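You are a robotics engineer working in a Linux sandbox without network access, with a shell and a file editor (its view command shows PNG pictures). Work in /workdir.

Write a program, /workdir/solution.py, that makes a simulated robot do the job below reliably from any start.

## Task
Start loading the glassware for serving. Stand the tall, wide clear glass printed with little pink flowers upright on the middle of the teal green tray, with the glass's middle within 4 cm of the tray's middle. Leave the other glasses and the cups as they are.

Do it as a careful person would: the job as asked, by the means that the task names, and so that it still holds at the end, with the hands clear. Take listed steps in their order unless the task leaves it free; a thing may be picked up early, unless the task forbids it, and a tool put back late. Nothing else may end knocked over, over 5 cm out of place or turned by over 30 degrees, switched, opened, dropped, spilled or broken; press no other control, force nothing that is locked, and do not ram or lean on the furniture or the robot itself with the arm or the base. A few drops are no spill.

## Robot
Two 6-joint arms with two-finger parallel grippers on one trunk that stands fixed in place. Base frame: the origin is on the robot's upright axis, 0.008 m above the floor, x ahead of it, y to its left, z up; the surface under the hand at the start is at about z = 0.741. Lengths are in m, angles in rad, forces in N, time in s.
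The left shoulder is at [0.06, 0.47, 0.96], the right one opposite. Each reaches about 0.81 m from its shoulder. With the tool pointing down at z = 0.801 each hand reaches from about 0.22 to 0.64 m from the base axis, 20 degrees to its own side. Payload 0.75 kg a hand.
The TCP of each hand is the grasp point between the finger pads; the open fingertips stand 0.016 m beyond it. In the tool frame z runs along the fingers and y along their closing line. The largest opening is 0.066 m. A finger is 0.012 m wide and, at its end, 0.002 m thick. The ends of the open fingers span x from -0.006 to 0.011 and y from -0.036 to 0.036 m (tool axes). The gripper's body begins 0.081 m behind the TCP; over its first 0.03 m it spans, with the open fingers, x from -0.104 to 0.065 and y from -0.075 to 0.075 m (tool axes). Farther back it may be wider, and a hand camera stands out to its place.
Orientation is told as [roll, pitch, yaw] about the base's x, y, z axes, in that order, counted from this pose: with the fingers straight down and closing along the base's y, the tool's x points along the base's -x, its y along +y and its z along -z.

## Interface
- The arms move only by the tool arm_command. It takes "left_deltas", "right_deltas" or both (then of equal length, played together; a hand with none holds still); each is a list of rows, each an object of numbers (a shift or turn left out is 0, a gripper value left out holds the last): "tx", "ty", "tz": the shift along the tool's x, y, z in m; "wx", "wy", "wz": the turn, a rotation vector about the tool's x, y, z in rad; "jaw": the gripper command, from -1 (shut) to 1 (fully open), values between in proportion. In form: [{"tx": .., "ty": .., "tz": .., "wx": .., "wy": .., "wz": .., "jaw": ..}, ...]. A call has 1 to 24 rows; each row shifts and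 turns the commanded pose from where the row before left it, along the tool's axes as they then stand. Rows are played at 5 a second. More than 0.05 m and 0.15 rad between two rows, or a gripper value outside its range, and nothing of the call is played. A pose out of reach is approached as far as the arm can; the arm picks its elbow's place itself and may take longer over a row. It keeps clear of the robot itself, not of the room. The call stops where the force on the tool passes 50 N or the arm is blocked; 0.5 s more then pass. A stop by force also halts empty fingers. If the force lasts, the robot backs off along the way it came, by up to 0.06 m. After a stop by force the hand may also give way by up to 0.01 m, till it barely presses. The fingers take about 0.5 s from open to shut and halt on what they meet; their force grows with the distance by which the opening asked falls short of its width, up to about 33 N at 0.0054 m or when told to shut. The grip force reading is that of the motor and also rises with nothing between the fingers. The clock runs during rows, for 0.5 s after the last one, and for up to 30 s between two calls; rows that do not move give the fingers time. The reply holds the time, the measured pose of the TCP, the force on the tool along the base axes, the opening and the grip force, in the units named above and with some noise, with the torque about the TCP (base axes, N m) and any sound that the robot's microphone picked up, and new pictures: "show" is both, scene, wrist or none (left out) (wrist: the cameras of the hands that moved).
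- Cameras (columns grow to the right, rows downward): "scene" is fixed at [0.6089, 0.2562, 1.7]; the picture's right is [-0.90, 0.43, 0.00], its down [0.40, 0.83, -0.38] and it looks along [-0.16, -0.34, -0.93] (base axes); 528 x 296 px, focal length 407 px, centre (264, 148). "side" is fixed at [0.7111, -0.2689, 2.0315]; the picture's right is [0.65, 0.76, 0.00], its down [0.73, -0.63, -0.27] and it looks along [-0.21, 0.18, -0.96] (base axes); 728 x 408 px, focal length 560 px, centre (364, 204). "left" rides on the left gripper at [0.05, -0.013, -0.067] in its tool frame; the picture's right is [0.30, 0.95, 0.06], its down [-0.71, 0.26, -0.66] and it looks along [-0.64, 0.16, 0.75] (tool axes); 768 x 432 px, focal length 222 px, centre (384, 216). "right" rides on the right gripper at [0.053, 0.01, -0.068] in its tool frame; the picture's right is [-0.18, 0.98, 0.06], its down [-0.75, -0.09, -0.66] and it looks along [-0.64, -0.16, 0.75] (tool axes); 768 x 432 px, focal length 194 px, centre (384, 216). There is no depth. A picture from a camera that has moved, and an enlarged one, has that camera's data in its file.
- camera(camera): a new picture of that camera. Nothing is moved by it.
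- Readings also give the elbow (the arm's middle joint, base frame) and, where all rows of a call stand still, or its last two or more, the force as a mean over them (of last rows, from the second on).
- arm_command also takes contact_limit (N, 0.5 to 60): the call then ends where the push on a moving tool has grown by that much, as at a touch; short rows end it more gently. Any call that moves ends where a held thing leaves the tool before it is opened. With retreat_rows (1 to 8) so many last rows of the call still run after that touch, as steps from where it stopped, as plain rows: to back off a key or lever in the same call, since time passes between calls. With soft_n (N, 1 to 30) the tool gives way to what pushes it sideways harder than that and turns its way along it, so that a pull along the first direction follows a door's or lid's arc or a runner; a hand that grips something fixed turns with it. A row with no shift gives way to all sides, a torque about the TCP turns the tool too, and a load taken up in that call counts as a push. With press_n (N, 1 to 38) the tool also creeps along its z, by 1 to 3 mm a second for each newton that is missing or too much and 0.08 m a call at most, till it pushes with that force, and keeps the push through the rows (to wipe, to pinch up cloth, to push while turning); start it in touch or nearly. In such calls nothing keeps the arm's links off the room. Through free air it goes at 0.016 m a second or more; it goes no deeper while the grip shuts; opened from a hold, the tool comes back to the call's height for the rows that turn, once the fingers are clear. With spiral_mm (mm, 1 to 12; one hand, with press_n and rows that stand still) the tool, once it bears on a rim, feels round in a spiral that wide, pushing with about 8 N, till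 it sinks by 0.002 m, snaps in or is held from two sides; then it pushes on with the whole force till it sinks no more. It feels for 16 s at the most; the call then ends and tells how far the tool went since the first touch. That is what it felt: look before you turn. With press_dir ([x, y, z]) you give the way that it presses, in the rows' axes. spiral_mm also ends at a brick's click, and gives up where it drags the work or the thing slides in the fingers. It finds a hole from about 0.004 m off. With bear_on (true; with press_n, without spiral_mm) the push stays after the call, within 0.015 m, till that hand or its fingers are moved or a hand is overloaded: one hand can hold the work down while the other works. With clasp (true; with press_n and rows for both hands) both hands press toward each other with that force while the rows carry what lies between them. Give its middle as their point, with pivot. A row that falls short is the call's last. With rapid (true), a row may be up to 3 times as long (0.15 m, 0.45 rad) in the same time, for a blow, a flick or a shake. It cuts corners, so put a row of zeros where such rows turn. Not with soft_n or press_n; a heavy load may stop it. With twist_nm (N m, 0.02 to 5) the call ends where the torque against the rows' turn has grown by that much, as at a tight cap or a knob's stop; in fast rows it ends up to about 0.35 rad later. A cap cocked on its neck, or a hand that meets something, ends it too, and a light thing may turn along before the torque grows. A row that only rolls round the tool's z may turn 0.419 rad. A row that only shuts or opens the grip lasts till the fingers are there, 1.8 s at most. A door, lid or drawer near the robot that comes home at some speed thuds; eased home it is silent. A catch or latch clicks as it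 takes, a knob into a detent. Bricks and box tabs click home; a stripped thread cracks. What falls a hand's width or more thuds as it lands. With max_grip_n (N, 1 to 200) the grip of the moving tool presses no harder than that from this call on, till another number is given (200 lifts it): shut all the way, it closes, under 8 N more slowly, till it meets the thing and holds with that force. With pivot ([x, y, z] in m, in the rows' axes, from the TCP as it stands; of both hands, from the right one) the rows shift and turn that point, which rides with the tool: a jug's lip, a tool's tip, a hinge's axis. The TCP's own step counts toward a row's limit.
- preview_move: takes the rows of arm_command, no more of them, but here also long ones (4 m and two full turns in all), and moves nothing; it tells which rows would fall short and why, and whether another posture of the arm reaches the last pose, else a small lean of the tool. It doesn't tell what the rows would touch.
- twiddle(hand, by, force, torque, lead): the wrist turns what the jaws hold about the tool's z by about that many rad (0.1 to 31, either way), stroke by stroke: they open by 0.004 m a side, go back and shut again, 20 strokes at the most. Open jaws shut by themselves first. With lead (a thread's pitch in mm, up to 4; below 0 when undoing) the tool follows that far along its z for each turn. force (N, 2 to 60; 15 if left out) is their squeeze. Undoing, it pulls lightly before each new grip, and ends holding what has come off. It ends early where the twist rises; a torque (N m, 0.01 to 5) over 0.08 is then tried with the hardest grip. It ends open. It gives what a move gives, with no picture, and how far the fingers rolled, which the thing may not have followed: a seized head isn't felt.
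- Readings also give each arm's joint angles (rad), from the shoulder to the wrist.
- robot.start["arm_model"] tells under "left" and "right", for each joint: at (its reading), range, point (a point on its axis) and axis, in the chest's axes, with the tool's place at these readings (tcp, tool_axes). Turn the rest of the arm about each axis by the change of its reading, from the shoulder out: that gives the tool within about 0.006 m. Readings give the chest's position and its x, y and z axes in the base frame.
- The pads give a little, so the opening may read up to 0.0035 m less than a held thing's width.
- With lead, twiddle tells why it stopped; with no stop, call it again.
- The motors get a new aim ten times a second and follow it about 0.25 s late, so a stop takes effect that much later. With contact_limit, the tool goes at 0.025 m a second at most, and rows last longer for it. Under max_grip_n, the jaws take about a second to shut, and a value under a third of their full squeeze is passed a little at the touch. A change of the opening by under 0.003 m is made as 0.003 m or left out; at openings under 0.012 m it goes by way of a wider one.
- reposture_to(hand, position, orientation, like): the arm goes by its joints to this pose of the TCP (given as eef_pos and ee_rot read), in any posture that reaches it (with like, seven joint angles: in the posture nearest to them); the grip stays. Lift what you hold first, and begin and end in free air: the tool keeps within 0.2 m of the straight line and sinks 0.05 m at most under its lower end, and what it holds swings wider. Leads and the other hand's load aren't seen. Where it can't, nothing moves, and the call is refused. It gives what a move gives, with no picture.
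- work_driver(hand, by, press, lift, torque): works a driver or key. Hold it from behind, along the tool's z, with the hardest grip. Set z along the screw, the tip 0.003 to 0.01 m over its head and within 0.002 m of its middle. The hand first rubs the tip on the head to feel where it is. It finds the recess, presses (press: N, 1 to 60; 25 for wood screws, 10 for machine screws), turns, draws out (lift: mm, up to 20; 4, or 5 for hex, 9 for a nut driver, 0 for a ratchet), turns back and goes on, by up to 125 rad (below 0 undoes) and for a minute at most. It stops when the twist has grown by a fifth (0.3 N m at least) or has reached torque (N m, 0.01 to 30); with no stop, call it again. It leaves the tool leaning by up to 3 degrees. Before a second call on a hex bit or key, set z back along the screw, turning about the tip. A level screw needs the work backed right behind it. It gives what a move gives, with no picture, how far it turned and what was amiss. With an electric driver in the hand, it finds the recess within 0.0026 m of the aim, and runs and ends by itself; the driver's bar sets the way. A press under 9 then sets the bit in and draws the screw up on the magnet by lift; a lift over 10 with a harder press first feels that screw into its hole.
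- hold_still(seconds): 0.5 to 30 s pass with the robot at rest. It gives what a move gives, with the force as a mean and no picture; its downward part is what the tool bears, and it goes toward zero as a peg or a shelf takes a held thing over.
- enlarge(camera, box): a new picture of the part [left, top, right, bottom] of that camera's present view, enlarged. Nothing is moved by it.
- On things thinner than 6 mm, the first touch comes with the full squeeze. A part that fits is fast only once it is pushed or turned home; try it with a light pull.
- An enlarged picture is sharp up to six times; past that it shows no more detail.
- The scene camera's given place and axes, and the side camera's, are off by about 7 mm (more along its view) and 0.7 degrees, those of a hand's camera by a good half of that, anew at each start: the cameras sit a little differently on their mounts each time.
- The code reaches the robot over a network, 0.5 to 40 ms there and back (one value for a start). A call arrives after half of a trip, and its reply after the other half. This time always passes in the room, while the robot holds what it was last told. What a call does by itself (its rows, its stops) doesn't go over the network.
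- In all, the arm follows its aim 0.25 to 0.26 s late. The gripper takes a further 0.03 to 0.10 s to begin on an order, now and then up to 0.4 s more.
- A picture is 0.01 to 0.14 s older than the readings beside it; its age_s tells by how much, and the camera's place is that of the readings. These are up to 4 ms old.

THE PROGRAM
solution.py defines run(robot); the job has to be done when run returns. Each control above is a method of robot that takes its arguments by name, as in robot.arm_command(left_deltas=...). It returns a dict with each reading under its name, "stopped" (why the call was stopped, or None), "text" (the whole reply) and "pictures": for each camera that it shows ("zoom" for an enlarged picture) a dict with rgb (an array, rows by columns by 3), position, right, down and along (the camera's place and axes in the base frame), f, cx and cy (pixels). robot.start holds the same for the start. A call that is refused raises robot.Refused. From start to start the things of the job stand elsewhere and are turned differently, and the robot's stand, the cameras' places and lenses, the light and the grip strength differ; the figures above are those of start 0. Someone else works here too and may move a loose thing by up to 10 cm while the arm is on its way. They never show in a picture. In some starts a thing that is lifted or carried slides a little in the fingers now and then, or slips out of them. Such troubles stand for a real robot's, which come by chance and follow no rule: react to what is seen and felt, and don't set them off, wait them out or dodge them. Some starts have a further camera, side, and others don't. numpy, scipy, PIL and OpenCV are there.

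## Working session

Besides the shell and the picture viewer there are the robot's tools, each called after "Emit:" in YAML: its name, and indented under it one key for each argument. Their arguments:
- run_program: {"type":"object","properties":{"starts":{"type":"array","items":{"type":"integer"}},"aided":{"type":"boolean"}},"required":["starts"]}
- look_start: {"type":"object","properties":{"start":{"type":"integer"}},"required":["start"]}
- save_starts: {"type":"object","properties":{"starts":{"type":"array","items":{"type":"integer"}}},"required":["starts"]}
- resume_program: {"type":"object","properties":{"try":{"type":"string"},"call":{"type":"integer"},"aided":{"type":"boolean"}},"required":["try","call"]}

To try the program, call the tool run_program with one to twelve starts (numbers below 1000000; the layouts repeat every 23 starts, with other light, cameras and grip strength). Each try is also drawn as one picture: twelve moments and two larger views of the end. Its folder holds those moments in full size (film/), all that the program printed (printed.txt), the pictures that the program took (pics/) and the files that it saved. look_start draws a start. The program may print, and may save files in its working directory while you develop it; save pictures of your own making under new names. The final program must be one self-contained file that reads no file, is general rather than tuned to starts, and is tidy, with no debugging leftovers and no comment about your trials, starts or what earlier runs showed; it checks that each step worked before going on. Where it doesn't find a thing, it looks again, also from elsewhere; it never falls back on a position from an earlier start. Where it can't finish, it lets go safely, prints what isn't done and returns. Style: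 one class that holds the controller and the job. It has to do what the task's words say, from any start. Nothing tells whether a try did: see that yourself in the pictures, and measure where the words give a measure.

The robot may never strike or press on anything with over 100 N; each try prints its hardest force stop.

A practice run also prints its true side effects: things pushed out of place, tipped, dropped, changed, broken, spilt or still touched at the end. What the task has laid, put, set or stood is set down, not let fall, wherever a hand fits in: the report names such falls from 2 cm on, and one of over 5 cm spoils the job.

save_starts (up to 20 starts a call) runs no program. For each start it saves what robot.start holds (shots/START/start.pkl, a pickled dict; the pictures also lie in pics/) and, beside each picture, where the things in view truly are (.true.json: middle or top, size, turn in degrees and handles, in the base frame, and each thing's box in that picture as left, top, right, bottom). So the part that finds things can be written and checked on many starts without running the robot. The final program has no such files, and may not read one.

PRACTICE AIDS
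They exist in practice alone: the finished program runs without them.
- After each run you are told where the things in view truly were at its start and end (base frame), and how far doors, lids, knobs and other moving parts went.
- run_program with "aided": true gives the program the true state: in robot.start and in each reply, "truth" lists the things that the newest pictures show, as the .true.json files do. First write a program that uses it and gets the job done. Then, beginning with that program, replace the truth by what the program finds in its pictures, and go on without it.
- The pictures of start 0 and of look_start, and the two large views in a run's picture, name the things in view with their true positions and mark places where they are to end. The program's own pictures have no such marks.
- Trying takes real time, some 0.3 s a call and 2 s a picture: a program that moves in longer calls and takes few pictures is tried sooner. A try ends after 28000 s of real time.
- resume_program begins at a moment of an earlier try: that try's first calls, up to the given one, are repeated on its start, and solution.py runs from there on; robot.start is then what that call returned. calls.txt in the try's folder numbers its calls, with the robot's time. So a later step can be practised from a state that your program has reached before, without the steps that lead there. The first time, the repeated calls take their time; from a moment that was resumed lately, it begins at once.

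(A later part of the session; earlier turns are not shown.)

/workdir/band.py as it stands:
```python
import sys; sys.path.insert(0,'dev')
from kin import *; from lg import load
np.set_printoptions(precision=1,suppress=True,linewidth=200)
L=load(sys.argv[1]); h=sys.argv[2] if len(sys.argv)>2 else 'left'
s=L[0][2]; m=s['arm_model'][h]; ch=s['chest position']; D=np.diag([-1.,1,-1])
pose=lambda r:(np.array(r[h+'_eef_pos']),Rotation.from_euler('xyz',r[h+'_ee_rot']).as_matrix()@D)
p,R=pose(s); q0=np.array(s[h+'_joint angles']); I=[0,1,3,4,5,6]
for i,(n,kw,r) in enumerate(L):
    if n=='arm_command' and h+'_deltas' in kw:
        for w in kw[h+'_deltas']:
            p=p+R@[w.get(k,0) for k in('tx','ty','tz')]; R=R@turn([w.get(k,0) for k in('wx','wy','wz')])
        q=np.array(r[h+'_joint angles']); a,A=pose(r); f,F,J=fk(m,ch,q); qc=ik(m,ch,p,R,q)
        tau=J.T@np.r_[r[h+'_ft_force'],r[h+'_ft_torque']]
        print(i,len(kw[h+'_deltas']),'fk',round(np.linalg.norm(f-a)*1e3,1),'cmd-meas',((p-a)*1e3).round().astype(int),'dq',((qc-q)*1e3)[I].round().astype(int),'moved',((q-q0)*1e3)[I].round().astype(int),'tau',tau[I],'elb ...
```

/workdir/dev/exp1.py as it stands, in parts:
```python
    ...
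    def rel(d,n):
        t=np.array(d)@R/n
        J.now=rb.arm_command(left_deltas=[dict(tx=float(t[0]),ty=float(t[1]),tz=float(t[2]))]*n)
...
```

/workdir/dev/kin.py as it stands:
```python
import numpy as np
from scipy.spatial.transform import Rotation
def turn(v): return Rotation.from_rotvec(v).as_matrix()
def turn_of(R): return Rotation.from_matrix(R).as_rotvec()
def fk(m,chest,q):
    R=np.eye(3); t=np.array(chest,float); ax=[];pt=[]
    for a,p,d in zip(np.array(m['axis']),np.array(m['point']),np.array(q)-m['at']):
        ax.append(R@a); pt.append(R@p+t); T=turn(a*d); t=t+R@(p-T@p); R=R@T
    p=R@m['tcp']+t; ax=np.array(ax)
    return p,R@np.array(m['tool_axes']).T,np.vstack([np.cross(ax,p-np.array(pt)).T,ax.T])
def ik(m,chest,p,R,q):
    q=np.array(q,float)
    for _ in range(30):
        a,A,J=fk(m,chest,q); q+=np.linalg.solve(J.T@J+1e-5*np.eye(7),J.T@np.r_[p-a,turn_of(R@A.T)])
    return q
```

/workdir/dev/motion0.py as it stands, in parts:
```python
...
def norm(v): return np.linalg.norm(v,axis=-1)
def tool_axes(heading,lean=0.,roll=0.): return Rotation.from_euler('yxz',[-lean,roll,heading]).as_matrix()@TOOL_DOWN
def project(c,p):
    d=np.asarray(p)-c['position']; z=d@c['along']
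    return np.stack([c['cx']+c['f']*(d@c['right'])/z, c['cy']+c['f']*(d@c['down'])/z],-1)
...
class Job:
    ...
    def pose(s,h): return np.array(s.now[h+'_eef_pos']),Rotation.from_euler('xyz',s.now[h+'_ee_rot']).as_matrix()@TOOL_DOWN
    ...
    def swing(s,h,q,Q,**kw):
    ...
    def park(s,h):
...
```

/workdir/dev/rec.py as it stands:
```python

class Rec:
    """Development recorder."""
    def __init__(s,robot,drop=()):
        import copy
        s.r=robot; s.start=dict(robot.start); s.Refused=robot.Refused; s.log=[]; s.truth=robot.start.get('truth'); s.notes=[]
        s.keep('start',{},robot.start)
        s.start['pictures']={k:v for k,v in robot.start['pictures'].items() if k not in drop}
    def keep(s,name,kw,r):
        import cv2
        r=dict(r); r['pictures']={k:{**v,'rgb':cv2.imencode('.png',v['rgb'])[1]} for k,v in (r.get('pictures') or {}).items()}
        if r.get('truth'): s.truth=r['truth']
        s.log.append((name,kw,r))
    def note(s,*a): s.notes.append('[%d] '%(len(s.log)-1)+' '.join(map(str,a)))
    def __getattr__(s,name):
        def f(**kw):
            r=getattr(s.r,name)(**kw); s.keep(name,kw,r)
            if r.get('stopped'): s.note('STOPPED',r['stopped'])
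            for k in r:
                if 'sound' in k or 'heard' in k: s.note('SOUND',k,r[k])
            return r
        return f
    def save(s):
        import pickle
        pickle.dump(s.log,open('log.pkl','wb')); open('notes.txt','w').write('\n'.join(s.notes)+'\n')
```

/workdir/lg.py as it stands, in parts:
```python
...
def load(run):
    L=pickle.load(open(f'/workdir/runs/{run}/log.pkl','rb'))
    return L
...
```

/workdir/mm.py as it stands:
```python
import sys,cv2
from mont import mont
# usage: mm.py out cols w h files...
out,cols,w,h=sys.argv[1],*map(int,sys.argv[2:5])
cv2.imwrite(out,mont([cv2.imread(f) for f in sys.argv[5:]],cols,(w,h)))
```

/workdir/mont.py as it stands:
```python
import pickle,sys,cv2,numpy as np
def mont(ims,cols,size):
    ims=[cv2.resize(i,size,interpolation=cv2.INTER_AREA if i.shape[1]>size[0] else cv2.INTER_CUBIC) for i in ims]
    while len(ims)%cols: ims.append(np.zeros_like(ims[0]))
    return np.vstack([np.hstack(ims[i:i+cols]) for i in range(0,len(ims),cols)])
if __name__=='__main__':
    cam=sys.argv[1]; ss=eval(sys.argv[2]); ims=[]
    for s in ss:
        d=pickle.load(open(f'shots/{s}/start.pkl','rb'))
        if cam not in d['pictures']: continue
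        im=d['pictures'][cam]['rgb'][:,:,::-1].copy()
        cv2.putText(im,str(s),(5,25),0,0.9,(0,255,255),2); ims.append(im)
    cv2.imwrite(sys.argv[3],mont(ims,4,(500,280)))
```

Emit:
run_program:
  starts: [0]
  aided: true

```text
start 0: the program ran to its end; ended at 44 s after 34 calls; force stops 0; side effects: none; picture: runs/005_start0/film.png
truly, at the start (base frame, m): floral glass middle [0.387, -0.098, 0.809], turned 28.0 degrees; tray green top [0.638, 0.086, 0.745], turned 88.0 degrees; short glass middle [0.399, 0.133, 0.788], turned 95.0 degrees; short glass middle [0.372, 0.052, 0.788], turned 104.0 degrees; plain highball glass middle [0.332, -0.022, 0.813], turned -21.0 degrees; slim glass middle [0.388, -0.193, 0.815], turned -21.0 degrees; short glass middle [0.388, 0.264, 0.788], turned 74.0 degrees; faceted glass middle [0.39, -0.268, 0.805], turned 54.0 degrees; plastic cup middle [0.312, -0.348, 0.795], turned -130.0 degrees; dimpled glass middle [0.487, 0.294, 0.784], turned 104.0 degrees; short glass middle [0.312, 0.381, 0.788], turned 104.0 degrees; mint plastic cup middle [0.454, -0.367, 0.795], turned -111.0 degrees; dimpled glass middle [0.465, 0.391, 0.784], turned 104.0 degrees; dimpled glass middle [0.596, 0.292, 0.784], turned 23.0 degrees; tray middle [0.638, 0.086, 0.752], turned 88.0 degrees; plastic cup middle [0.421, -0.462, 0.795], turned -71.0 degrees
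truly, at the end (base frame, m): floral glass middle [0.387, -0.098, 0.809], turned 28.0 degrees; tray green top [0.638, 0.086, 0.745], turned 88.0 degrees; tray middle [0.638, 0.086, 0.752], turned 88.0 degrees; short glass middle [0.399, 0.133, 0.788], turned 95.0 degrees; dimpled glass middle [0.596, 0.292, 0.784], turned 23.0 degrees; short glass middle [0.372, 0.052, 0.788], turned 104.0 degrees; dimpled glass middle [0.487, 0.294, 0.784], turned 104.0 degrees; plastic cup middle [0.312, -0.348, 0.795], turned -130.0 degrees; dimpled glass middle [0.733, 0.295, 0.784], turned 66.0 degrees; plain highball glass middle [0.332, -0.022, 0.813], turned -21.0 degrees; short glass middle [0.388, 0.264, 0.788], turned 74.0 degrees; faceted glass middle [0.39, -0.268, 0.805], turned 54.0 degrees; tray middle [0.63, -0.201, 0.752], turned 89.0 degrees; slim glass middle [0.388, -0.193, 0.815], turned -21.0 degrees; dimpled glass middle [0.59, 0.411, 0.784], turned 104.0 degrees; dimpled glass middle [0.465, 0.391, 0.784], turned 104.0 degrees
```

```bash
cd /workdir; R=$(ls runs | tail -1); python3 band.py $R; cat runs/$R/notes.txt; cat > t.py <<E
import sys; sys.path.insert(0,'dev')
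from motion0 import *; from lg import *
L=load('$R'); ims=[]
for e in L:
    r=e[2]
    if 'left_eef_pos' in r: p=np.array(r['left_eef_pos']); R=Rotation.from_euler('xyz',r['left_ee_rot']).as_matrix()@TOOL_DOWN
    if e[0]=='enlarge':
        c=pic(e); k=1 if not ims else 0
        a,z=np.meshgrid(np.arange(-0.12,0.09,0.0004),np.arange(-0.16,0.04,0.0004))
        u=project(c,p+a[...,None]*R[:,k]+z[...,None]*R[:,2]).astype(np.float32)
        im=cv2.remap(c['rgb'][:,:,::-1],u[...,0],u[...,1],cv2.INTER_CUBIC); im=(255*(im/255.)**0.6).astype(np.uint8)
        for g in range(0,im.shape[1],50): im[::3,g]=(0,255,255) if g==300 else (0,0,255)
        for g in range(0,im.shape[0],50): im[g,::3]=(0,255,255) if g==400 else (0,0,255)
        ims.append(im)
cv2.imwrite('v/a.png',np.vstack([np.hstack(ims[:2]),np.hstack(ims[2:])]))
E
python3 t.py
```

```text
2 19 fk 0.9 cmd-meas [ 2  1 -3] dq [ -4   4   2  -2 -11  -6] moved [-281  552 -536  -14 -524 -873] tau [-0.2  0.8  4.2  0.   4.3  0.1] elb 0.703
4 3 fk 0.9 cmd-meas [ 2  1 -3] dq [ -4   4   2  -2 -11  -6] moved [0 0 0 0 0 0] tau [0.4 1.3 4.4 0.2 4.3 0.1] elb 0.703
5 5 fk 0.8 cmd-meas [ 2  3 -3] dq [ -6 -17  44   1 -26  -8] moved [   0  314 -439   -2  119   -2] tau [-0.1  0.4  1.3 -0.1  1.9  0. ] elb 0.264
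6 1 fk 0.9 cmd-meas [ 1  3 -3] dq [ -4 -21  50   1 -30  -8] moved [-2  4 -6  0  4  0] tau [0.3 0.1 1.  0.1 1.6 0. ] elb 0.258
7 5 fk 0.9 cmd-meas [ 1  3 -3] dq [ -4 -21  50   1 -30  -8] moved [0 0 0 0 0 0] tau [ 0.2 -1.   0.3  0.1  1.4  0. ] elb 0.258
8 4 fk 0.6 cmd-meas [ 3  1 36] dq [  -4 -123  136    2  -24   -8] moved [  0   3 -17   0  24   0] tau [0.3 0.7 0.7 0.1 0.7 0. ] elb 0.241
9 1 fk 0.6 cmd-meas [ 3  1 36] dq [  -4   78 -270    3  181  -10] moved [ 0  0  0  0  0 -1] tau [ 0.7 -0.3  0.3  0.1  0.8 -0. ] elb 0.241
10 5 fk 0.6 cmd-meas [ 3  1 36] dq [  -4   78 -270    3  181  -10] moved [0 0 0 0 0 0] tau [0.5 0.3 0.5 0.1 0.6 0. ] elb 0.241
11 4 fk 0.9 cmd-meas [ 6 -1 52] dq [  -4   -3 -156    1  124   -7] moved [   0  -21  223    0 -178    0] tau [ 0.  -1.9 -4.8  0.1 -5.1  0. ] elb 0.464
12 1 fk 0.6 cmd-meas [ 7 -1 52] dq [  -4   -3 -158    1  127   -7] moved [ 0  0  2  0 -3  0] tau [ 0.7 -1.7 -4.9  0.2 -5.3  0. ] elb 0.466
13 5 fk 0.6 cmd-meas [ 7 -1 52] dq [  -4   -3 -158    1  127   -7] moved [0 0 0 0 0 0] tau [ 0.1 -1.4 -4.7  0.1 -5.1  0.1] elb 0.466
14 1 fk 1.0 cmd-meas [ 7 -1 58] dq [  -4   16 -214    1  158   -8] moved [0 0 2 0 5 1] tau [0.1 4.6 2.4 0.1 0.2 0. ] elb 0.468
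15 1 fk 1.0 cmd-meas [ 8 -2 60] dq [  -4   53 -294    2  195   -9] moved [  0   0 -12   0  17   0] tau [0.6 5.7 3.5 0.2 1.  0. ] elb 0.456
16 1 fk 0.8 cmd-meas [ 7 -2 57] dq [  -4   22 -218    2  157   -9] moved [  0  -2 -25   0  21   0] tau [0.1 5.5 3.3 0.1 0.9 0. ] elb 0.431
17 1 fk 0.4 cmd-meas [ 7 -1 58] dq [  -5   93 -367    4  231  -11] moved [-7  0  5  2 -2 -7] tau [ 0.4  0.4 -2.9  0.  -4.3 -0. ] elb 0.436
18 1 fk 0.3 cmd-meas [ 6 -4 57] dq [   0  -31 -116   -1  105   -5] moved [ 3 -1  0  0  0  4] tau [-0.5  2.6 -0.2 -0.  -2.   0. ] elb 0.436
19 1 fk 0.3 cmd-meas [ 6 -3 55] dq [   0   44 -259   -1  177   -8] moved [ 9  0 -7 -3  4 10] tau [ 0.1  5.   3.4  0.1  1.4 -0. ] elb 0.429
20 8 fk 0.3 cmd-meas [ 2 -1 52] dq [  -1  -26 -119    0  114   -7] moved [   4 -386  451   -4  -73    6] tau [ 0.2 -1.1 -6.4  0.1 -5.5  0. ] elb 0.88
21 1 fk 0.4 cmd-meas [ 3 -1 53] dq [  -1  -26 -120    0  114   -7] moved [0 0 1 0 0 0] tau [ 0.5 -0.6 -5.2  0.2 -4.7  0. ] elb 0.881
22 5 fk 0.4 cmd-meas [ 3 -1 53] dq [  -1  -26 -120    0  114   -7] moved [0 0 0 0 0 0] tau [-0.2 -0.2 -5.  -0.  -4.7  0. ] elb 0.881
23 5 fk 0.3 cmd-meas [ 5 -1 28] dq [  -3   25 -141    3  113   -9] moved [   0  143 -169   -2   -2    0] tau [ 0.5  2.9  6.7  0.1  5.6 -0. ] elb 0.712
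24 8 fk 0.4 cmd-meas [ 4  1 28] dq [  -5   88 -272    5  184  -14] moved [   1  199 -270    0   68    0] tau [0.7 3.2 5.4 0.1 5.3 0. ] elb 0.442
25 5 fk 0.3 cmd-meas [ 3  1 29] dq [  -5  153 -403    5  251  -15] moved [ 0  3 -6  0  2  0] tau [-0.3  2.7  5.2 -0.1  5.3 -0. ] elb 0.436
26 13 fk 0.2 cmd-meas [ 2  1 50] dq [ -1 -80 -24   3  69  -7] moved [  -47  -534  1180    -3 -1562   -27] tau [ 0.3  4.9 -0.7  0.   1.2  0.1] elb 1.616
28 24 fk 0.1 cmd-meas [ 1 -1 49] dq [  0 -79 -28  -2  75  -2] moved [   -2    -1     4     7    -7 -1577] tau [-0.4  5.4  1.   0.   1.  -0. ] elb 1.62
[33] {'stopped': None, 'text': 'left hand would fall short: row 2 (row 2: the arm is stretched; short by 0.18 m and 0.0 rad; no clear posture reaches the last pose from here)', 'left hand would fall short': 'row 2 (row 2: the arm is stretched; short by 0.18 m and 0.0 rad; no clear posture reaches the last pose from here)', 'pictures': {}}
[34] {'stopped': None, 'text': 'every row is in reach', 'every row is in reach': '', 'pictures': {}}
```

View /workdir/v/a.png

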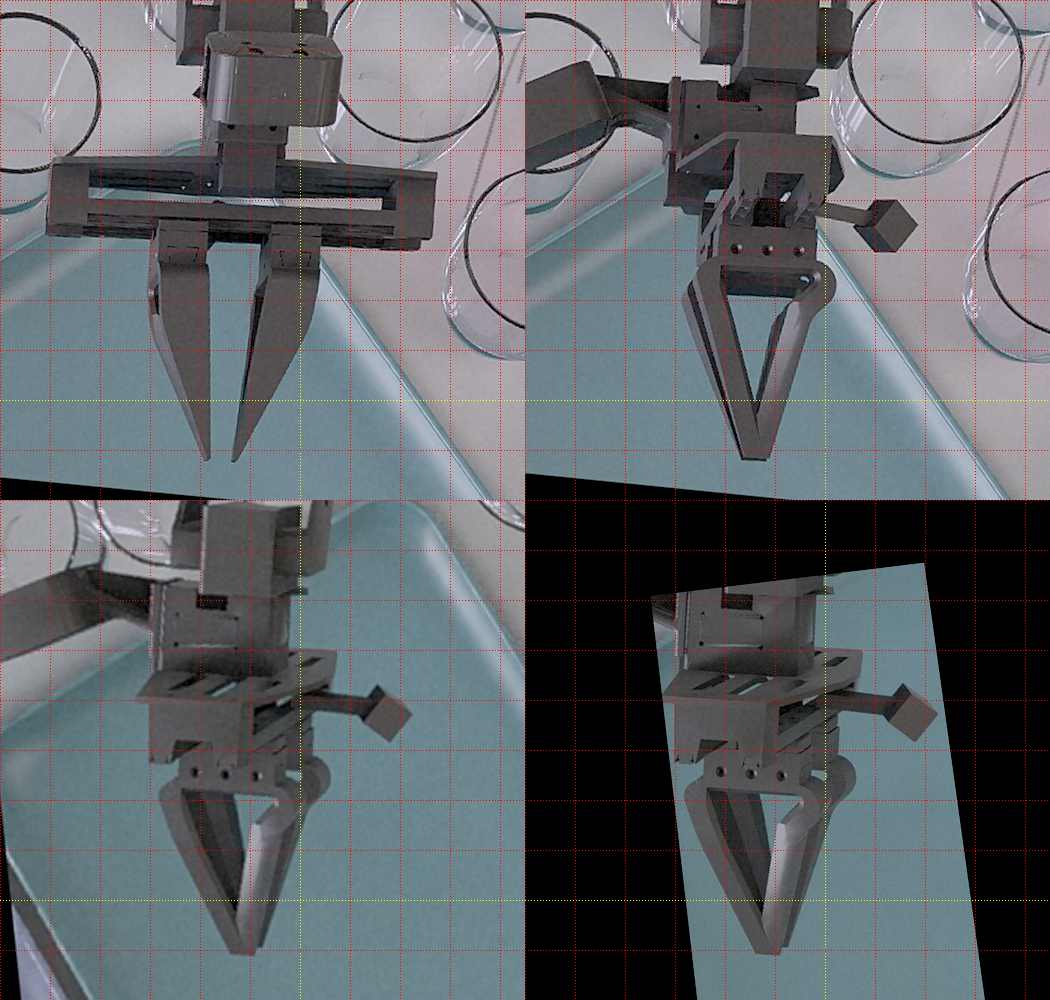

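```bash
cd /workdir; cat > dev/exp2.py <<'E'

def run(robot):
    rb=Rec(robot)
    try: go(rb)
    finally: rb.save()
def go(rb):
    np.set_printoptions(precision=3,suppress=True,linewidth=200)
    J=Job(rb); h='left'; m=rb.start['arm_model'][h]; ch=rb.start['chest position']; I=[0,1,3,4,5,6]
    cmd=list(J.pose(h)); real=J.pose
    J.pose=lambda hh: tuple(cmd) if hh==h else real(hh)
    def zoom(cam,p,w):
        C=J.fixed[cam]; u=project(C,p); H,W=C['rgb'].shape[:2]; a=min(W/2-1,w/2*C['f']/((p-C['position'])@C['along'])); b=a*H/W
        u=np.clip(u,[a,b],[W-a,H-b])
        return rb.enlarge(camera=cam,box=[int(u[0]-a),int(u[1]-b),int(u[0]+a),int(u[1]+b)])
    play=J.play
    def play2(hh,poses,**kw):
        play(hh,poses,**kw)
        if hh==h: cmd[:]=poses[-1]
    J.play=play2
    J.park('right'); J.park('left')
    for c in J.fixed: rb.camera(camera=c)
    for reach,lean in ((0.35,0),(0.48,0),(0.6,0.5),(0.66,0.5)):
        a=-0.6; p=np.array([0.06+reach*np.cos(a),0.47+reach*np.sin(a),0.98 if reach<0.65 else 0.93]); R=tool_axes(a,lean)
        J.swing(h,p,R); q0=ik(m,ch,p,R,J.now[h+'_joint angles']); lag=[]
        d=np.array([0.06,-0.08,0,0.1,0.08,0.08,0.08]); a0=0
        for a1 in (1,0,1,0):
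            J.play(h,[fk(m,ch,q0+d*t)[:2] for t in np.linspace(a0,a1,6)[1:]]); a0=a1
            lag.append((q0+d*a1-ik(m,ch,*real(h),J.now[h+'_joint angles']))[I]*1e3)
        lag=np.array(lag); rb.note(reach,'width',np.abs(lag[2]-lag[3]).round(),np.abs(lag[2]-lag[1]).round(),'mid',((lag[2]+lag[3])/2).round(),q0[[1,3]])
E
cat dev/kin.py dev/motion0.py dev/rec.py dev/exp2.py > solution.py
```

```text
(no output)
```

Emit:
run_program:
  starts: [0,1,3,17,33]
  aided: true

```text
start 0: the program ran to its end; ended at 41 s after 24 calls; force stops 0; side effects: none; picture: runs/006_start0/film.png
truly, at the start (base frame, m): floral glass middle [0.387, -0.098, 0.809], turned 28.0 degrees; tray green top [0.638, 0.086, 0.745], turned 88.0 degrees; short glass middle [0.399, 0.133, 0.788], turned 95.0 degrees; short glass middle [0.372, 0.052, 0.788], turned 104.0 degrees; plain highball glass middle [0.332, -0.022, 0.813], turned -21.0 degrees; slim glass middle [0.388, -0.193, 0.815], turned -21.0 degrees; short glass middle [0.388, 0.264, 0.788], turned 74.0 degrees; faceted glass middle [0.39, -0.268, 0.805], turned 54.0 degrees; plastic cup middle [0.312, -0.348, 0.795], turned -130.0 degrees; dimpled glass middle [0.487, 0.294, 0.784], turned 104.0 degrees; short glass middle [0.312, 0.381, 0.788], turned 104.0 degrees; mint plastic cup middle [0.454, -0.367, 0.795], turned -111.0 degrees; dimpled glass middle [0.465, 0.391, 0.784], turned 104.0 degrees; dimpled glass middle [0.596, 0.292, 0.784], turned 23.0 degrees; tray middle [0.638, 0.086, 0.752], turned 88.0 degrees; plastic cup middle [0.421, -0.462, 0.795], turned -71.0 degrees
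truly, at the end (base frame, m): floral glass middle [0.387, -0.098, 0.809], turned 28.0 degrees; tray green top [0.638, 0.086, 0.745], turned 88.0 degrees; tray middle [0.638, 0.086, 0.752], turned 88.0 degrees; dimpled glass middle [0.596, 0.292, 0.784], turned 23.0 degrees; short glass middle [0.399, 0.133, 0.788], turned 95.0 degrees; short glass middle [0.372, 0.052, 0.788], turned 104.0 degrees; dimpled glass middle [0.487, 0.294, 0.784], turned 104.0 degrees; dimpled glass middle [0.733, 0.295, 0.784], turned 66.0 degrees; plastic cup middle [0.312, -0.348, 0.795], turned -130.0 degrees; short glass middle [0.388, 0.264, 0.788], turned 74.0 degrees; plain highball glass middle [0.332, -0.022, 0.813], turned -21.0 degrees; tray middle [0.63, -0.201, 0.752], turned 89.0 degrees; faceted glass middle [0.39, -0.268, 0.805], turned 54.0 degrees; dimpled glass middle [0.59, 0.411, 0.784], turned 104.0 degrees; dimpled glass middle [0.465, 0.391, 0.784], turned 104.0 degrees; slim glass middle [0.388, -0.193, 0.815], turned -21.0 degrees

start 1: the program ran to its end; ended at 57 s after 28 calls; force stops 0; side effects: none; picture: runs/006_start1/film.png
truly, at the start (base frame, m): floral glass middle [0.393, -0.061, 0.727], turned 28.0 degrees; tray green top [0.618, 0.107, 0.67], turned 89.0 degrees; slim glass middle [0.398, -0.143, 0.732], turned -21.0 degrees; faceted glass middle [0.399, -0.21, 0.723], turned 54.0 degrees; plastic cup middle [0.327, -0.269, 0.713], turned -54.0 degrees; mint plastic cup middle [0.457, -0.3, 0.713], turned -111.0 degrees; plain highball glass middle [0.347, 0.01, 0.731], turned -21.0 degrees; pale grey plastic cup middle [0.521, -0.339, 0.713], turned 89.0 degrees; short glass middle [0.365, 0.262, 0.708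], turned 100.0 degrees; dimpled glass middle [0.486, 0.295, 0.705], turned 104.0 degrees; tray middle [0.616, -0.15, 0.677], turned 89.0 degrees; plastic cup middle [0.428, -0.385, 0.713], turned -71.0 degrees; short glass middle [0.369, 0.167, 0.708], turned 122.0 degrees; short glass middle [0.377, 0.368, 0.708], turned 104.0 degrees; short glass middle [0.358, 0.087, 0.708], turned 123.0 degrees; dimpled glass middle [0.466, 0.382, 0.705], turned 104.0 degrees
truly, at the end (base frame, m): floral glass middle [0.393, -0.061, 0.727], turned 28.0 degrees; tray green top [0.618, 0.107, 0.67], turned 89.0 degrees; tray middle [0.618, 0.107, 0.677], turned 89.0 degrees; dimpled glass middle [0.604, 0.297, 0.705], turned 7.0 degrees; dimpled glass middle [0.486, 0.295, 0.705], turned 104.0 degrees; dimpled glass middle [0.726, 0.294, 0.705], turned 119.0 degrees; short glass middle [0.369, 0.167, 0.708], turned 122.0 degrees; short glass middle [0.358, 0.087, 0.708], turned 123.0 degrees; plain highball glass middle [0.347, 0.01, 0.731], turned -21.0 degrees; tray middle [0.616, -0.15, 0.677], turned 89.0 degrees; short glass middle [0.365, 0.262, 0.708], turned 100.0 degrees; dimpled glass middle [0.579, 0.399, 0.705], turned 104.0 degrees; slim glass middle [0.398, -0.143, 0.732], turned -21.0 degrees; dimpled glass middle [0.68, 0.403, 0.705], turned 104.0 degrees; dimpled glass middle [0.466, 0.382, 0.705], turned 104.0 degrees; short glass middle [0.377, 0.368, 0.708], turned 104.0 degrees

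start 3: the program ran to its end; ended at 40 s after 24 calls; force stops 0; side effects: none; picture: runs/006_start3/film.png
truly, at the start (base frame, m): floral glass middle [0.378, 0.175, 0.704], turned 71.0 degrees; tray green top [0.43, 0.449, 0.65], turned 131.0 degrees; tray middle [0.43, 0.449, 0.656], turned 131.0 degrees; short glass middle [0.229, 0.354, 0.686], turned 100.0 degrees; short glass middle [0.284, 0.271, 0.686], turned 147.0 degrees; dimpled glass middle [0.278, 0.562, 0.683], turned 72.0 degrees; dimpled glass middle [0.215, 0.494, 0.683], turned 147.0 degrees; plain highball glass middle [0.301, 0.201, 0.707], turned 22.0 degrees; short glass middle [0.167, 0.419, 0.686], turned 143.0 degrees; dimpled glass middle [0.363, 0.634, 0.683], turned 100.0 degrees; dimpled glass middle [0.145, 0.542, 0.683], turned 147.0 degrees; dimpled glass middle [0.213, 0.628, 0.683], turned 147.0 degrees; tray middle [0.597, 0.261, 0.656], turned 131.0 degrees; dimpled glass middle [0.282, 0.696, 0.683], turned 147.0 degrees; slim glass middle [0.417, 0.105, 0.709], turned 37.0 degrees; dimpled glass middle [0.112, 0.63, 0.683], turned 97.0 degrees
truly, at the end (base frame, m): floral glass middle [0.378, 0.175, 0.704], turned 71.0 degrees; tray green top [0.43, 0.449, 0.65], turned 131.0 degrees; mint plastic cup middle [0.582, 0.052, 0.69], turned -68.0 degrees; pale grey plastic cup middle [0.652, 0.065, 0.69], turned 132.0 degrees; faceted glass middle [0.482, 0.078, 0.7], turned 97.0 degrees; plastic cup middle [0.525, 0.008, 0.69], turned -68.0 degrees; mug middle [0.725, 0.091, 0.693], turned 142.0 degrees; plastic cup middle [0.616, -0.028, 0.69], turned -28.0 degrees; navy plastic cup middle [0.7, -0.008, 0.69], turned -68.0 degrees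; slim glass middle [0.417, 0.105, 0.709], turned 37.0 degrees; olive plastic cup middle [0.772, 0.003, 0.69], turned -28.0 degrees; dark grey plastic cup middle [0.814, 0.086, 0.69], turned 132.0 degrees; tray middle [0.597, 0.261, 0.656], turned 131.0 degrees; plain highball glass middle [0.301, 0.201, 0.707], turned 22.0 degrees; short glass middle [0.284, 0.271, 0.686], turned 147.0 degrees

start 17: the program ran to its end; ended at 40 s after 24 calls; force stops 0; side effects: none; picture: runs/006_start17/film.png
truly, at the start (base frame, m): floral glass middle [0.336, 0.858, 0.827], turned 121.0 degrees; tray green top [0.13, 1.093, 0.765], turned -180.0 degrees; plain highball glass middle [0.26, 0.797, 0.832], turned 72.0 degrees
truly, at the end (base frame, m): floral glass middle [0.336, 0.858, 0.827], turned 121.0 degrees; tray green top [0.13, 1.093, 0.765], turned -180.0 degrees

start 33: the program ran to its end; ended at 49 s after 26 calls; force stops 0; side effects: none; picture: runs/006_start33/film.png
truly, at the start (base frame, m): floral glass middle [0.387, 0.183, 0.715], turned 73.0 degrees; tray green top [0.427, 0.454, 0.658], turned 132.0 degrees; slim glass middle [0.418, 0.109, 0.721], turned 42.0 degrees; plain highball glass middle [0.299, 0.202, 0.719], turned 23.0 degrees; faceted glass middle [0.486, 0.08, 0.711], turned 98.0 degrees; short glass middle [0.28, 0.274, 0.696], turned 148.0 degrees; plastic cup middle [0.531, -0.007, 0.699], turned -66.0 degrees; tray middle [0.427, 0.454, 0.664], turned 132.0 degrees; dimpled glass middle [0.269, 0.57, 0.693], turned 73.0 degrees; short glass middle [0.231, 0.337, 0.696], turned 138.0 degrees; dimpled glass middle [0.206, 0.499, 0.693], turned 148.0 degrees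; mint plastic cup middle [0.589, 0.056, 0.699], turned -67.0 degrees; short glass middle [0.15, 0.428, 0.696], turned 148.0 degrees; dimpled glass middle [0.366, 0.678, 0.693], turned 80.0 degrees; dimpled glass middle [0.201, 0.636, 0.693], turned 148.0 degrees; plastic cup middle [0.625, -0.025, 0.699], turned -27.0 degrees
truly, at the end (base frame, m): floral glass middle [0.387, 0.183, 0.715], turned 73.0 degrees; tray green top [0.427, 0.454, 0.658], turned 132.0 degrees; mint plastic cup middle [0.589, 0.056, 0.699], turned -67.0 degrees; pale grey plastic cup middle [0.66, 0.071, 0.699], turned 133.0 degrees; faceted glass middle [0.486, 0.08, 0.711], turned 98.0 degrees; plastic cup middle [0.625, -0.025, 0.699], turned -27.0 degrees; plastic cup middle [0.531, -0.007, 0.699], turned -66.0 degrees; mug middle [0.734, 0.098, 0.703], turned 143.0 degrees; navy plastic cup middle [0.71, -0.003, 0.699], turned -67.0 degrees; slim glass middle [0.418, 0.109, 0.721], turned 42.0 degrees; olive plastic cup middle [0.784, 0.01, 0.699], turned -27.0 degrees; tray middle [0.6, 0.27, 0.664], turned 132.0 degrees; dark grey plastic cup middle [0.825, 0.094, 0.699], turned 133.0 degrees; plain highball glass middle [0.299, 0.202, 0.719], turned 23.0 degrees; short glass middle [0.28, 0.274, 0.696], turned 148.0 degrees
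```

```bash
cd /workdir; tail -n 9 runs/006*/notes.txt
```

```text
==> runs/006_start0/notes.txt <==
[9] 0.35 width [ 2. 32. 13.  8. 20.  1.] [ 6. 34. 19.  4. 12.  5.] mid [ 3.  1. -1. -5. -1.  5.] [0.004 1.836]
[14] 0.48 width [ 5. 29.  5.  3. 17.  1.] [10. 31.  8.  1. 14. 13.] mid [ 5. -8. -0. -7. -2.  5.] [0.438 1.221]
[19] 0.6 width [ 7. 45. 18.  3. 11. 11.] [ 5. 44. 17.  6.  8.  8.] mid [-0. -8.  0. -5. -6.  1.] [0.542 1.131]
[24] 0.66 width [ 5. 59. 35.  3.  2.  9.] [ 5. 49. 21.  5. 12.  9.] mid [  1. -14.   3.  -7.  -5.   1.] [0.848 0.75 ]

==> runs/006_start1/notes.txt <==
[13] 0.35 width [ 1. 27.  6.  8. 21.  1.] [ 1. 32. 16.  8. 14.  4.] mid [-2.  1. -1.  2. -1. -2.] [0.004 1.836]
[18] 0.48 width [ 7. 49. 27.  2.  8. 14.] [ 0. 42. 20.  4.  6.  5.] mid [ -2. -10.   4.   3.  -6.  -1.] [0.438 1.222]
[23] 0.6 width [ 6. 51. 30.  6.  3. 13.] [ 5. 48. 28.  2.  1. 15.] mid [ -2. -12.   2.   5.  -5.  -2.] [0.542 1.132]
[28] 0.66 width [ 1. 56. 41.  9.  5.  7.] [ 2. 51. 32.  8.  3.  7.] mid [-1. -9. -6.  4. -0. -0.] [0.848 0.751]

==> runs/006_start17/notes.txt <==
[9] 0.35 width [ 6. 29. 17.  5. 15.  5.] [ 7. 28. 16.  5. 10.  4.] mid [-0. -9.  1.  8. -5. -3.] [0.005 1.836]
[14] 0.48 width [ 3. 38. 10.  8. 16.  7.] [ 2. 41. 11.  8. 11.  6.] mid [ -2. -19.   1.   9.  -5.   0.] [0.438 1.221]
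[19] 0.6 width [ 7. 44. 15.  5.  9.  7.] [10. 44. 16.  1.  6.  8.] mid [  1. -22.   1.   6.  -5.  -2.] [0.542 1.131]
[24] 0.66 width [ 4. 34. 14.  7. 23.  7.] [ 7. 51. 14.  5. 16.  8.] mid [  0. -26.   6.   8. -11.   0.] [0.848 0.751]

==> runs/006_start3/notes.txt <==
[9] 0.35 width [ 9. 36. 22.  7.  6.  6.] [ 6. 31. 14.  7. 15.  4.] mid [-0. -5. -2.  9.  1. -3.] [0.004 1.837]
[14] 0.48 width [ 5. 41. 20. 10.  9. 14.] [ 5. 31.  2.  9. 20.  9.] mid [-1. -9. -6.  8.  4. -2.] [0.438 1.222]
[19] 0.6 width [ 3. 46. 15. 14. 10.  1.] [ 3. 46. 18. 10.  9.  9.] mid [ -1. -16.   1.  10.  -6.  -0.] [0.542 1.132]
[24] 0.66 width [ 5. 47. 11.  8. 18. 12.] [ 2. 50. 16.  9. 11.  6.] mid [ -1. -23.   6.   9.  -7.   0.] [0.847 0.752]

==> runs/006_start33/notes.txt <==
[11] 0.35 width [ 1. 31. 19. 15. 13.  4.] [ 0. 27. 18. 12. 12.  3.] mid [-5. -4.  2.  9. -6. -6.] [0.005 1.835]
[16] 0.48 width [ 4. 34. 11.  9. 13.  8.] [ 4. 33.  7.  8. 20.  6.] mid [ -3. -14.  -2.   8.   2.  -2.] [0.439 1.22 ]
[21] 0.6 width [ 5. 45. 22.  6.  7.  6.] [ 5. 41. 18.  8.  7. 10.] mid [ -5. -12.  -5.  13.  -4.  -5.] [0.543 1.13 ]
[26] 0.66 width [ 4. 48. 22. 13.  0.  1.] [ 5. 41. 10. 10. 10.  7.] mid [ -2. -16.  -4.   9.  -5.  -0.] [0.849 0.748]
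```

Emit:
save_starts:
  starts: [40,41,42,43,44,45,46,47,48,49,50,51,52,53,54,55,56,57,58,59]

```text
shots/40: start.pkl, pics/000_scene.true.json, pics/000_right.true.json, pics/000_left.true.json, pics/000_side.true.json
shots/41: start.pkl, pics/000_scene.true.json, pics/000_right.true.json, pics/000_left.true.json, pics/000_side.true.json
shots/42: start.pkl, pics/000_scene.true.json, pics/000_right.true.json, pics/000_left.true.json, pics/000_side.true.json
shots/43: start.pkl, pics/000_scene.true.json, pics/000_right.true.json, pics/000_left.true.json, pics/000_side.true.json
shots/44: start.pkl, pics/000_scene.true.json, pics/000_right.true.json, pics/000_left.true.json, pics/000_side.true.json
shots/45: start.pkl, pics/000_scene.true.json, pics/000_right.true.json, pics/000_left.true.json, pics/000_side.true.json
shots/46: start.pkl, pics/000_scene.true.json, pics/000_right.true.json, pics/000_left.true.json, pics/000_side.true.json
shots/47: start.pkl, pics/000_scene.true.json, pics/000_right.true.json, pics/000_left.true.json, pics/000_side.true.json
shots/48: start.pkl, pics/000_scene.true.json, pics/000_right.true.json, pics/000_left.true.json, pics/000_side.true.json
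shots/49: start.pkl, pics/000_scene.true.json, pics/000_right.true.json, pics/000_left.true.json, pics/000_side.true.json
shots/50: start.pkl, pics/000_scene.true.json, pics/000_right.true.json, pics/000_left.true.json, pics/000_side.true.json
shots/51: start.pkl, pics/000_scene.true.json, pics/000_right.true.json, pics/000_left.true.json, pics/000_side.true.json
shots/52: start.pkl, pics/000_scene.true.json, pics/000_right.true.json, pics/000_left.true.json, pics/000_side.true.json
shots/53: start.pkl, pics/000_scene.true.json, pics/000_right.true.json, pics/000_left.true.json, pics/000_side.true.json
shots/54: start.pkl, pics/000_scene.true.json, pics/000_right.true.json, pics/000_left.true.json, pics/000_side.true.json
shots/55: start.pkl, pics/000_scene.true.json, pics/000_right.true.json, pics/000_left.true.json, pics/000_side.true.json
shots/56: start.pkl, pics/000_scene.true.json, pics/000_right.true.json, pics/000_left.true.json, pics/000_side.true.json
shots/57: start.pkl, pics/000_scene.true.json, pics/000_right.true.json, pics/000_left.true.json, pics/000_side.true.json
shots/58: start.pkl, pics/000_scene.true.json, pics/000_right.true.json, pics/000_left.true.json, pics/000_side.true.json
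shots/59: start.pkl, pics/000_scene.true.json, pics/000_right.true.json, pics/000_left.true.json, pics/000_side.true.json
```

```bash
cd /workdir; cat > data.py <<'E'
import pickle,json,glob,numpy as np
def shot(s):
    d=pickle.load(open(f'/workdir/shots/{s}/start.pkl','rb')); return d,truth(s)
def truth(s):
    T={}
    for k in range(s%23,60,23):
      for f in glob.glob(f'/workdir/shots/{k}/pics/*.true.json'):
        for t in json.load(open(f))['things']:
            if k==s or t['name'] in('floral glass','tray green'): T[(t['name'],tuple(t.get('centre',t.get('top'))))]=t
    return list(T.values())
def get(T,n): return [t for t in T if t['name']==n][0]
E
cat > t.py <<'E'
import sys; sys.path.insert(0,'dev')
from motion0 import *; from data import *
np.set_printoptions(precision=2,suppress=True,linewidth=200)
A=[];rel=[]
for s in range(60):
    d,T=shot(s); tr=get(T,'tray green'); top=np.array(tr['top']); y=np.radians(tr['yaw']); ex=np.array([np.cos(y),np.sin(y),0]); ey=np.array([-ex[1],ex[0],0])
    if 'side' not in d['pictures']: print('no side',s)
    o=[t for t in T if t['name']=='tray' and norm(np.array(t['centre'])-top)<0.03]
    g=get(T,'floral glass')
    if o and s<46: k=o[0]['size'][1]; rel.append([o[0]['size'][0]/k,o[0]['size'][2]/k,o[0]['foot_top_z'][0]/k,g['size'][1]/2/k,g['size'][2]/k,g['size'][2]/g['size'][1]*2])
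    for n,c in d['pictures'].items():
        im=cv2.blur(c['rgb'].astype(np.float32),(3,3))+4; L=np.log(im); ch=np.dstack([L[...,0]-L[...,1],L[...,2]-L[...,1]])
        ok=(im[...,1]>55)&(np.abs(ch).max(2)<0.3); w=np.median(ch[ok],0)
        for _ in range(5): w=ch[ok&(norm(ch-w)<0.08)].mean(0)
        out=[]
        for cen in (top,top-1.17*tr['size'][0]*ex):
            a,b=np.meshgrid(np.linspace(-.5,.5,12),np.linspace(-.5,.5,12)); u=project(c,cen+a.reshape(-1,1)*ex*tr['size'][0]+b.reshape(-1,1)*ey*tr['size'][1]).astype(int)
            u=u[(u>=0).all(1)&(u<im.shape[1::-1]).all(1)]; v=ch[u[:,1],u[:,0]]-w; v=v[norm(v)>0.15]
            out+=list(np.median(v,0)) if len(v)>70 else [np.nan]*2
        A.append([s,n in HANDS,*w,*out])
A=np.array(A)
for k in (0,1): print(np.nanpercentile(A[A[:,1]==k][:,2:],[0,5,50,95,100],axis=0))
np.set_printoptions(precision=4); print(np.percentile(rel,[0,50,100],axis=0))
E
python3 t.py; python3 mm.py v/a.png 4 400 224 runs/006_start{1,3,17,33}/pics/00[1-9]_scene.png runs/006_start{1,3,17,33}/pics/00[1-9]_side.png
```

```text
[[-0.25 -0.14 -0.64 -0.02 -0.25  0.17]
 [-0.13 -0.07 -0.51  0.   -0.12  0.19]
 [-0.05  0.02 -0.4   0.06 -0.07  0.23]
 [ 0.05  0.11 -0.31  0.12 -0.03  0.3 ]
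 [ 0.12  0.14 -0.22  0.23 -0.01  0.4 ]]
[[-0.2  -0.18 -0.63 -0.01 -0.16  0.18]
 [-0.13 -0.1  -0.57  0.02 -0.12  0.19]
 [-0.03  0.01 -0.43  0.07 -0.07  0.23]
 [ 0.05  0.11 -0.29  0.11 -0.05  0.28]
 [ 0.14  0.19 -0.27  0.15 -0.01  0.33]]
[[0.701  0.0556 1.8737 0.1076 0.3333 3.0811]
 [0.7021 0.0567 1.8889 0.1117 0.3477 3.1   ]
 [0.7038 0.0581 1.9239 0.1149 0.3586 3.1294]][ WARN:0@0.022] global loadsave.cpp:275 findDecoder imread_('runs/006_start1/pics/00[1-9]_side.png'): can't open/read file: check file path/integrity
Traceback (most recent call last):
  File "/workdir/mm.py", line 5, in <module>
    cv2.imwrite(out,mont([cv2.imread(f) for f in sys.argv[5:]],cols,(w,h)))
                    ~~~~^^^^^^^^^^^^^^^^^^^^^^^^^^^^^^^^^^^^^^^^^^^^^^^^^^
  File "/workdir/mont.py", line 3, in mont
    ims=[cv2.resize(i,size,interpolation=cv2.INTER_AREA if i.shape[1]>size[0] else cv2.INTER_CUBIC) for i in ims]
                                                           ^^^^^^^
AttributeError: 'NoneType' object has no attribute 'shape'
```

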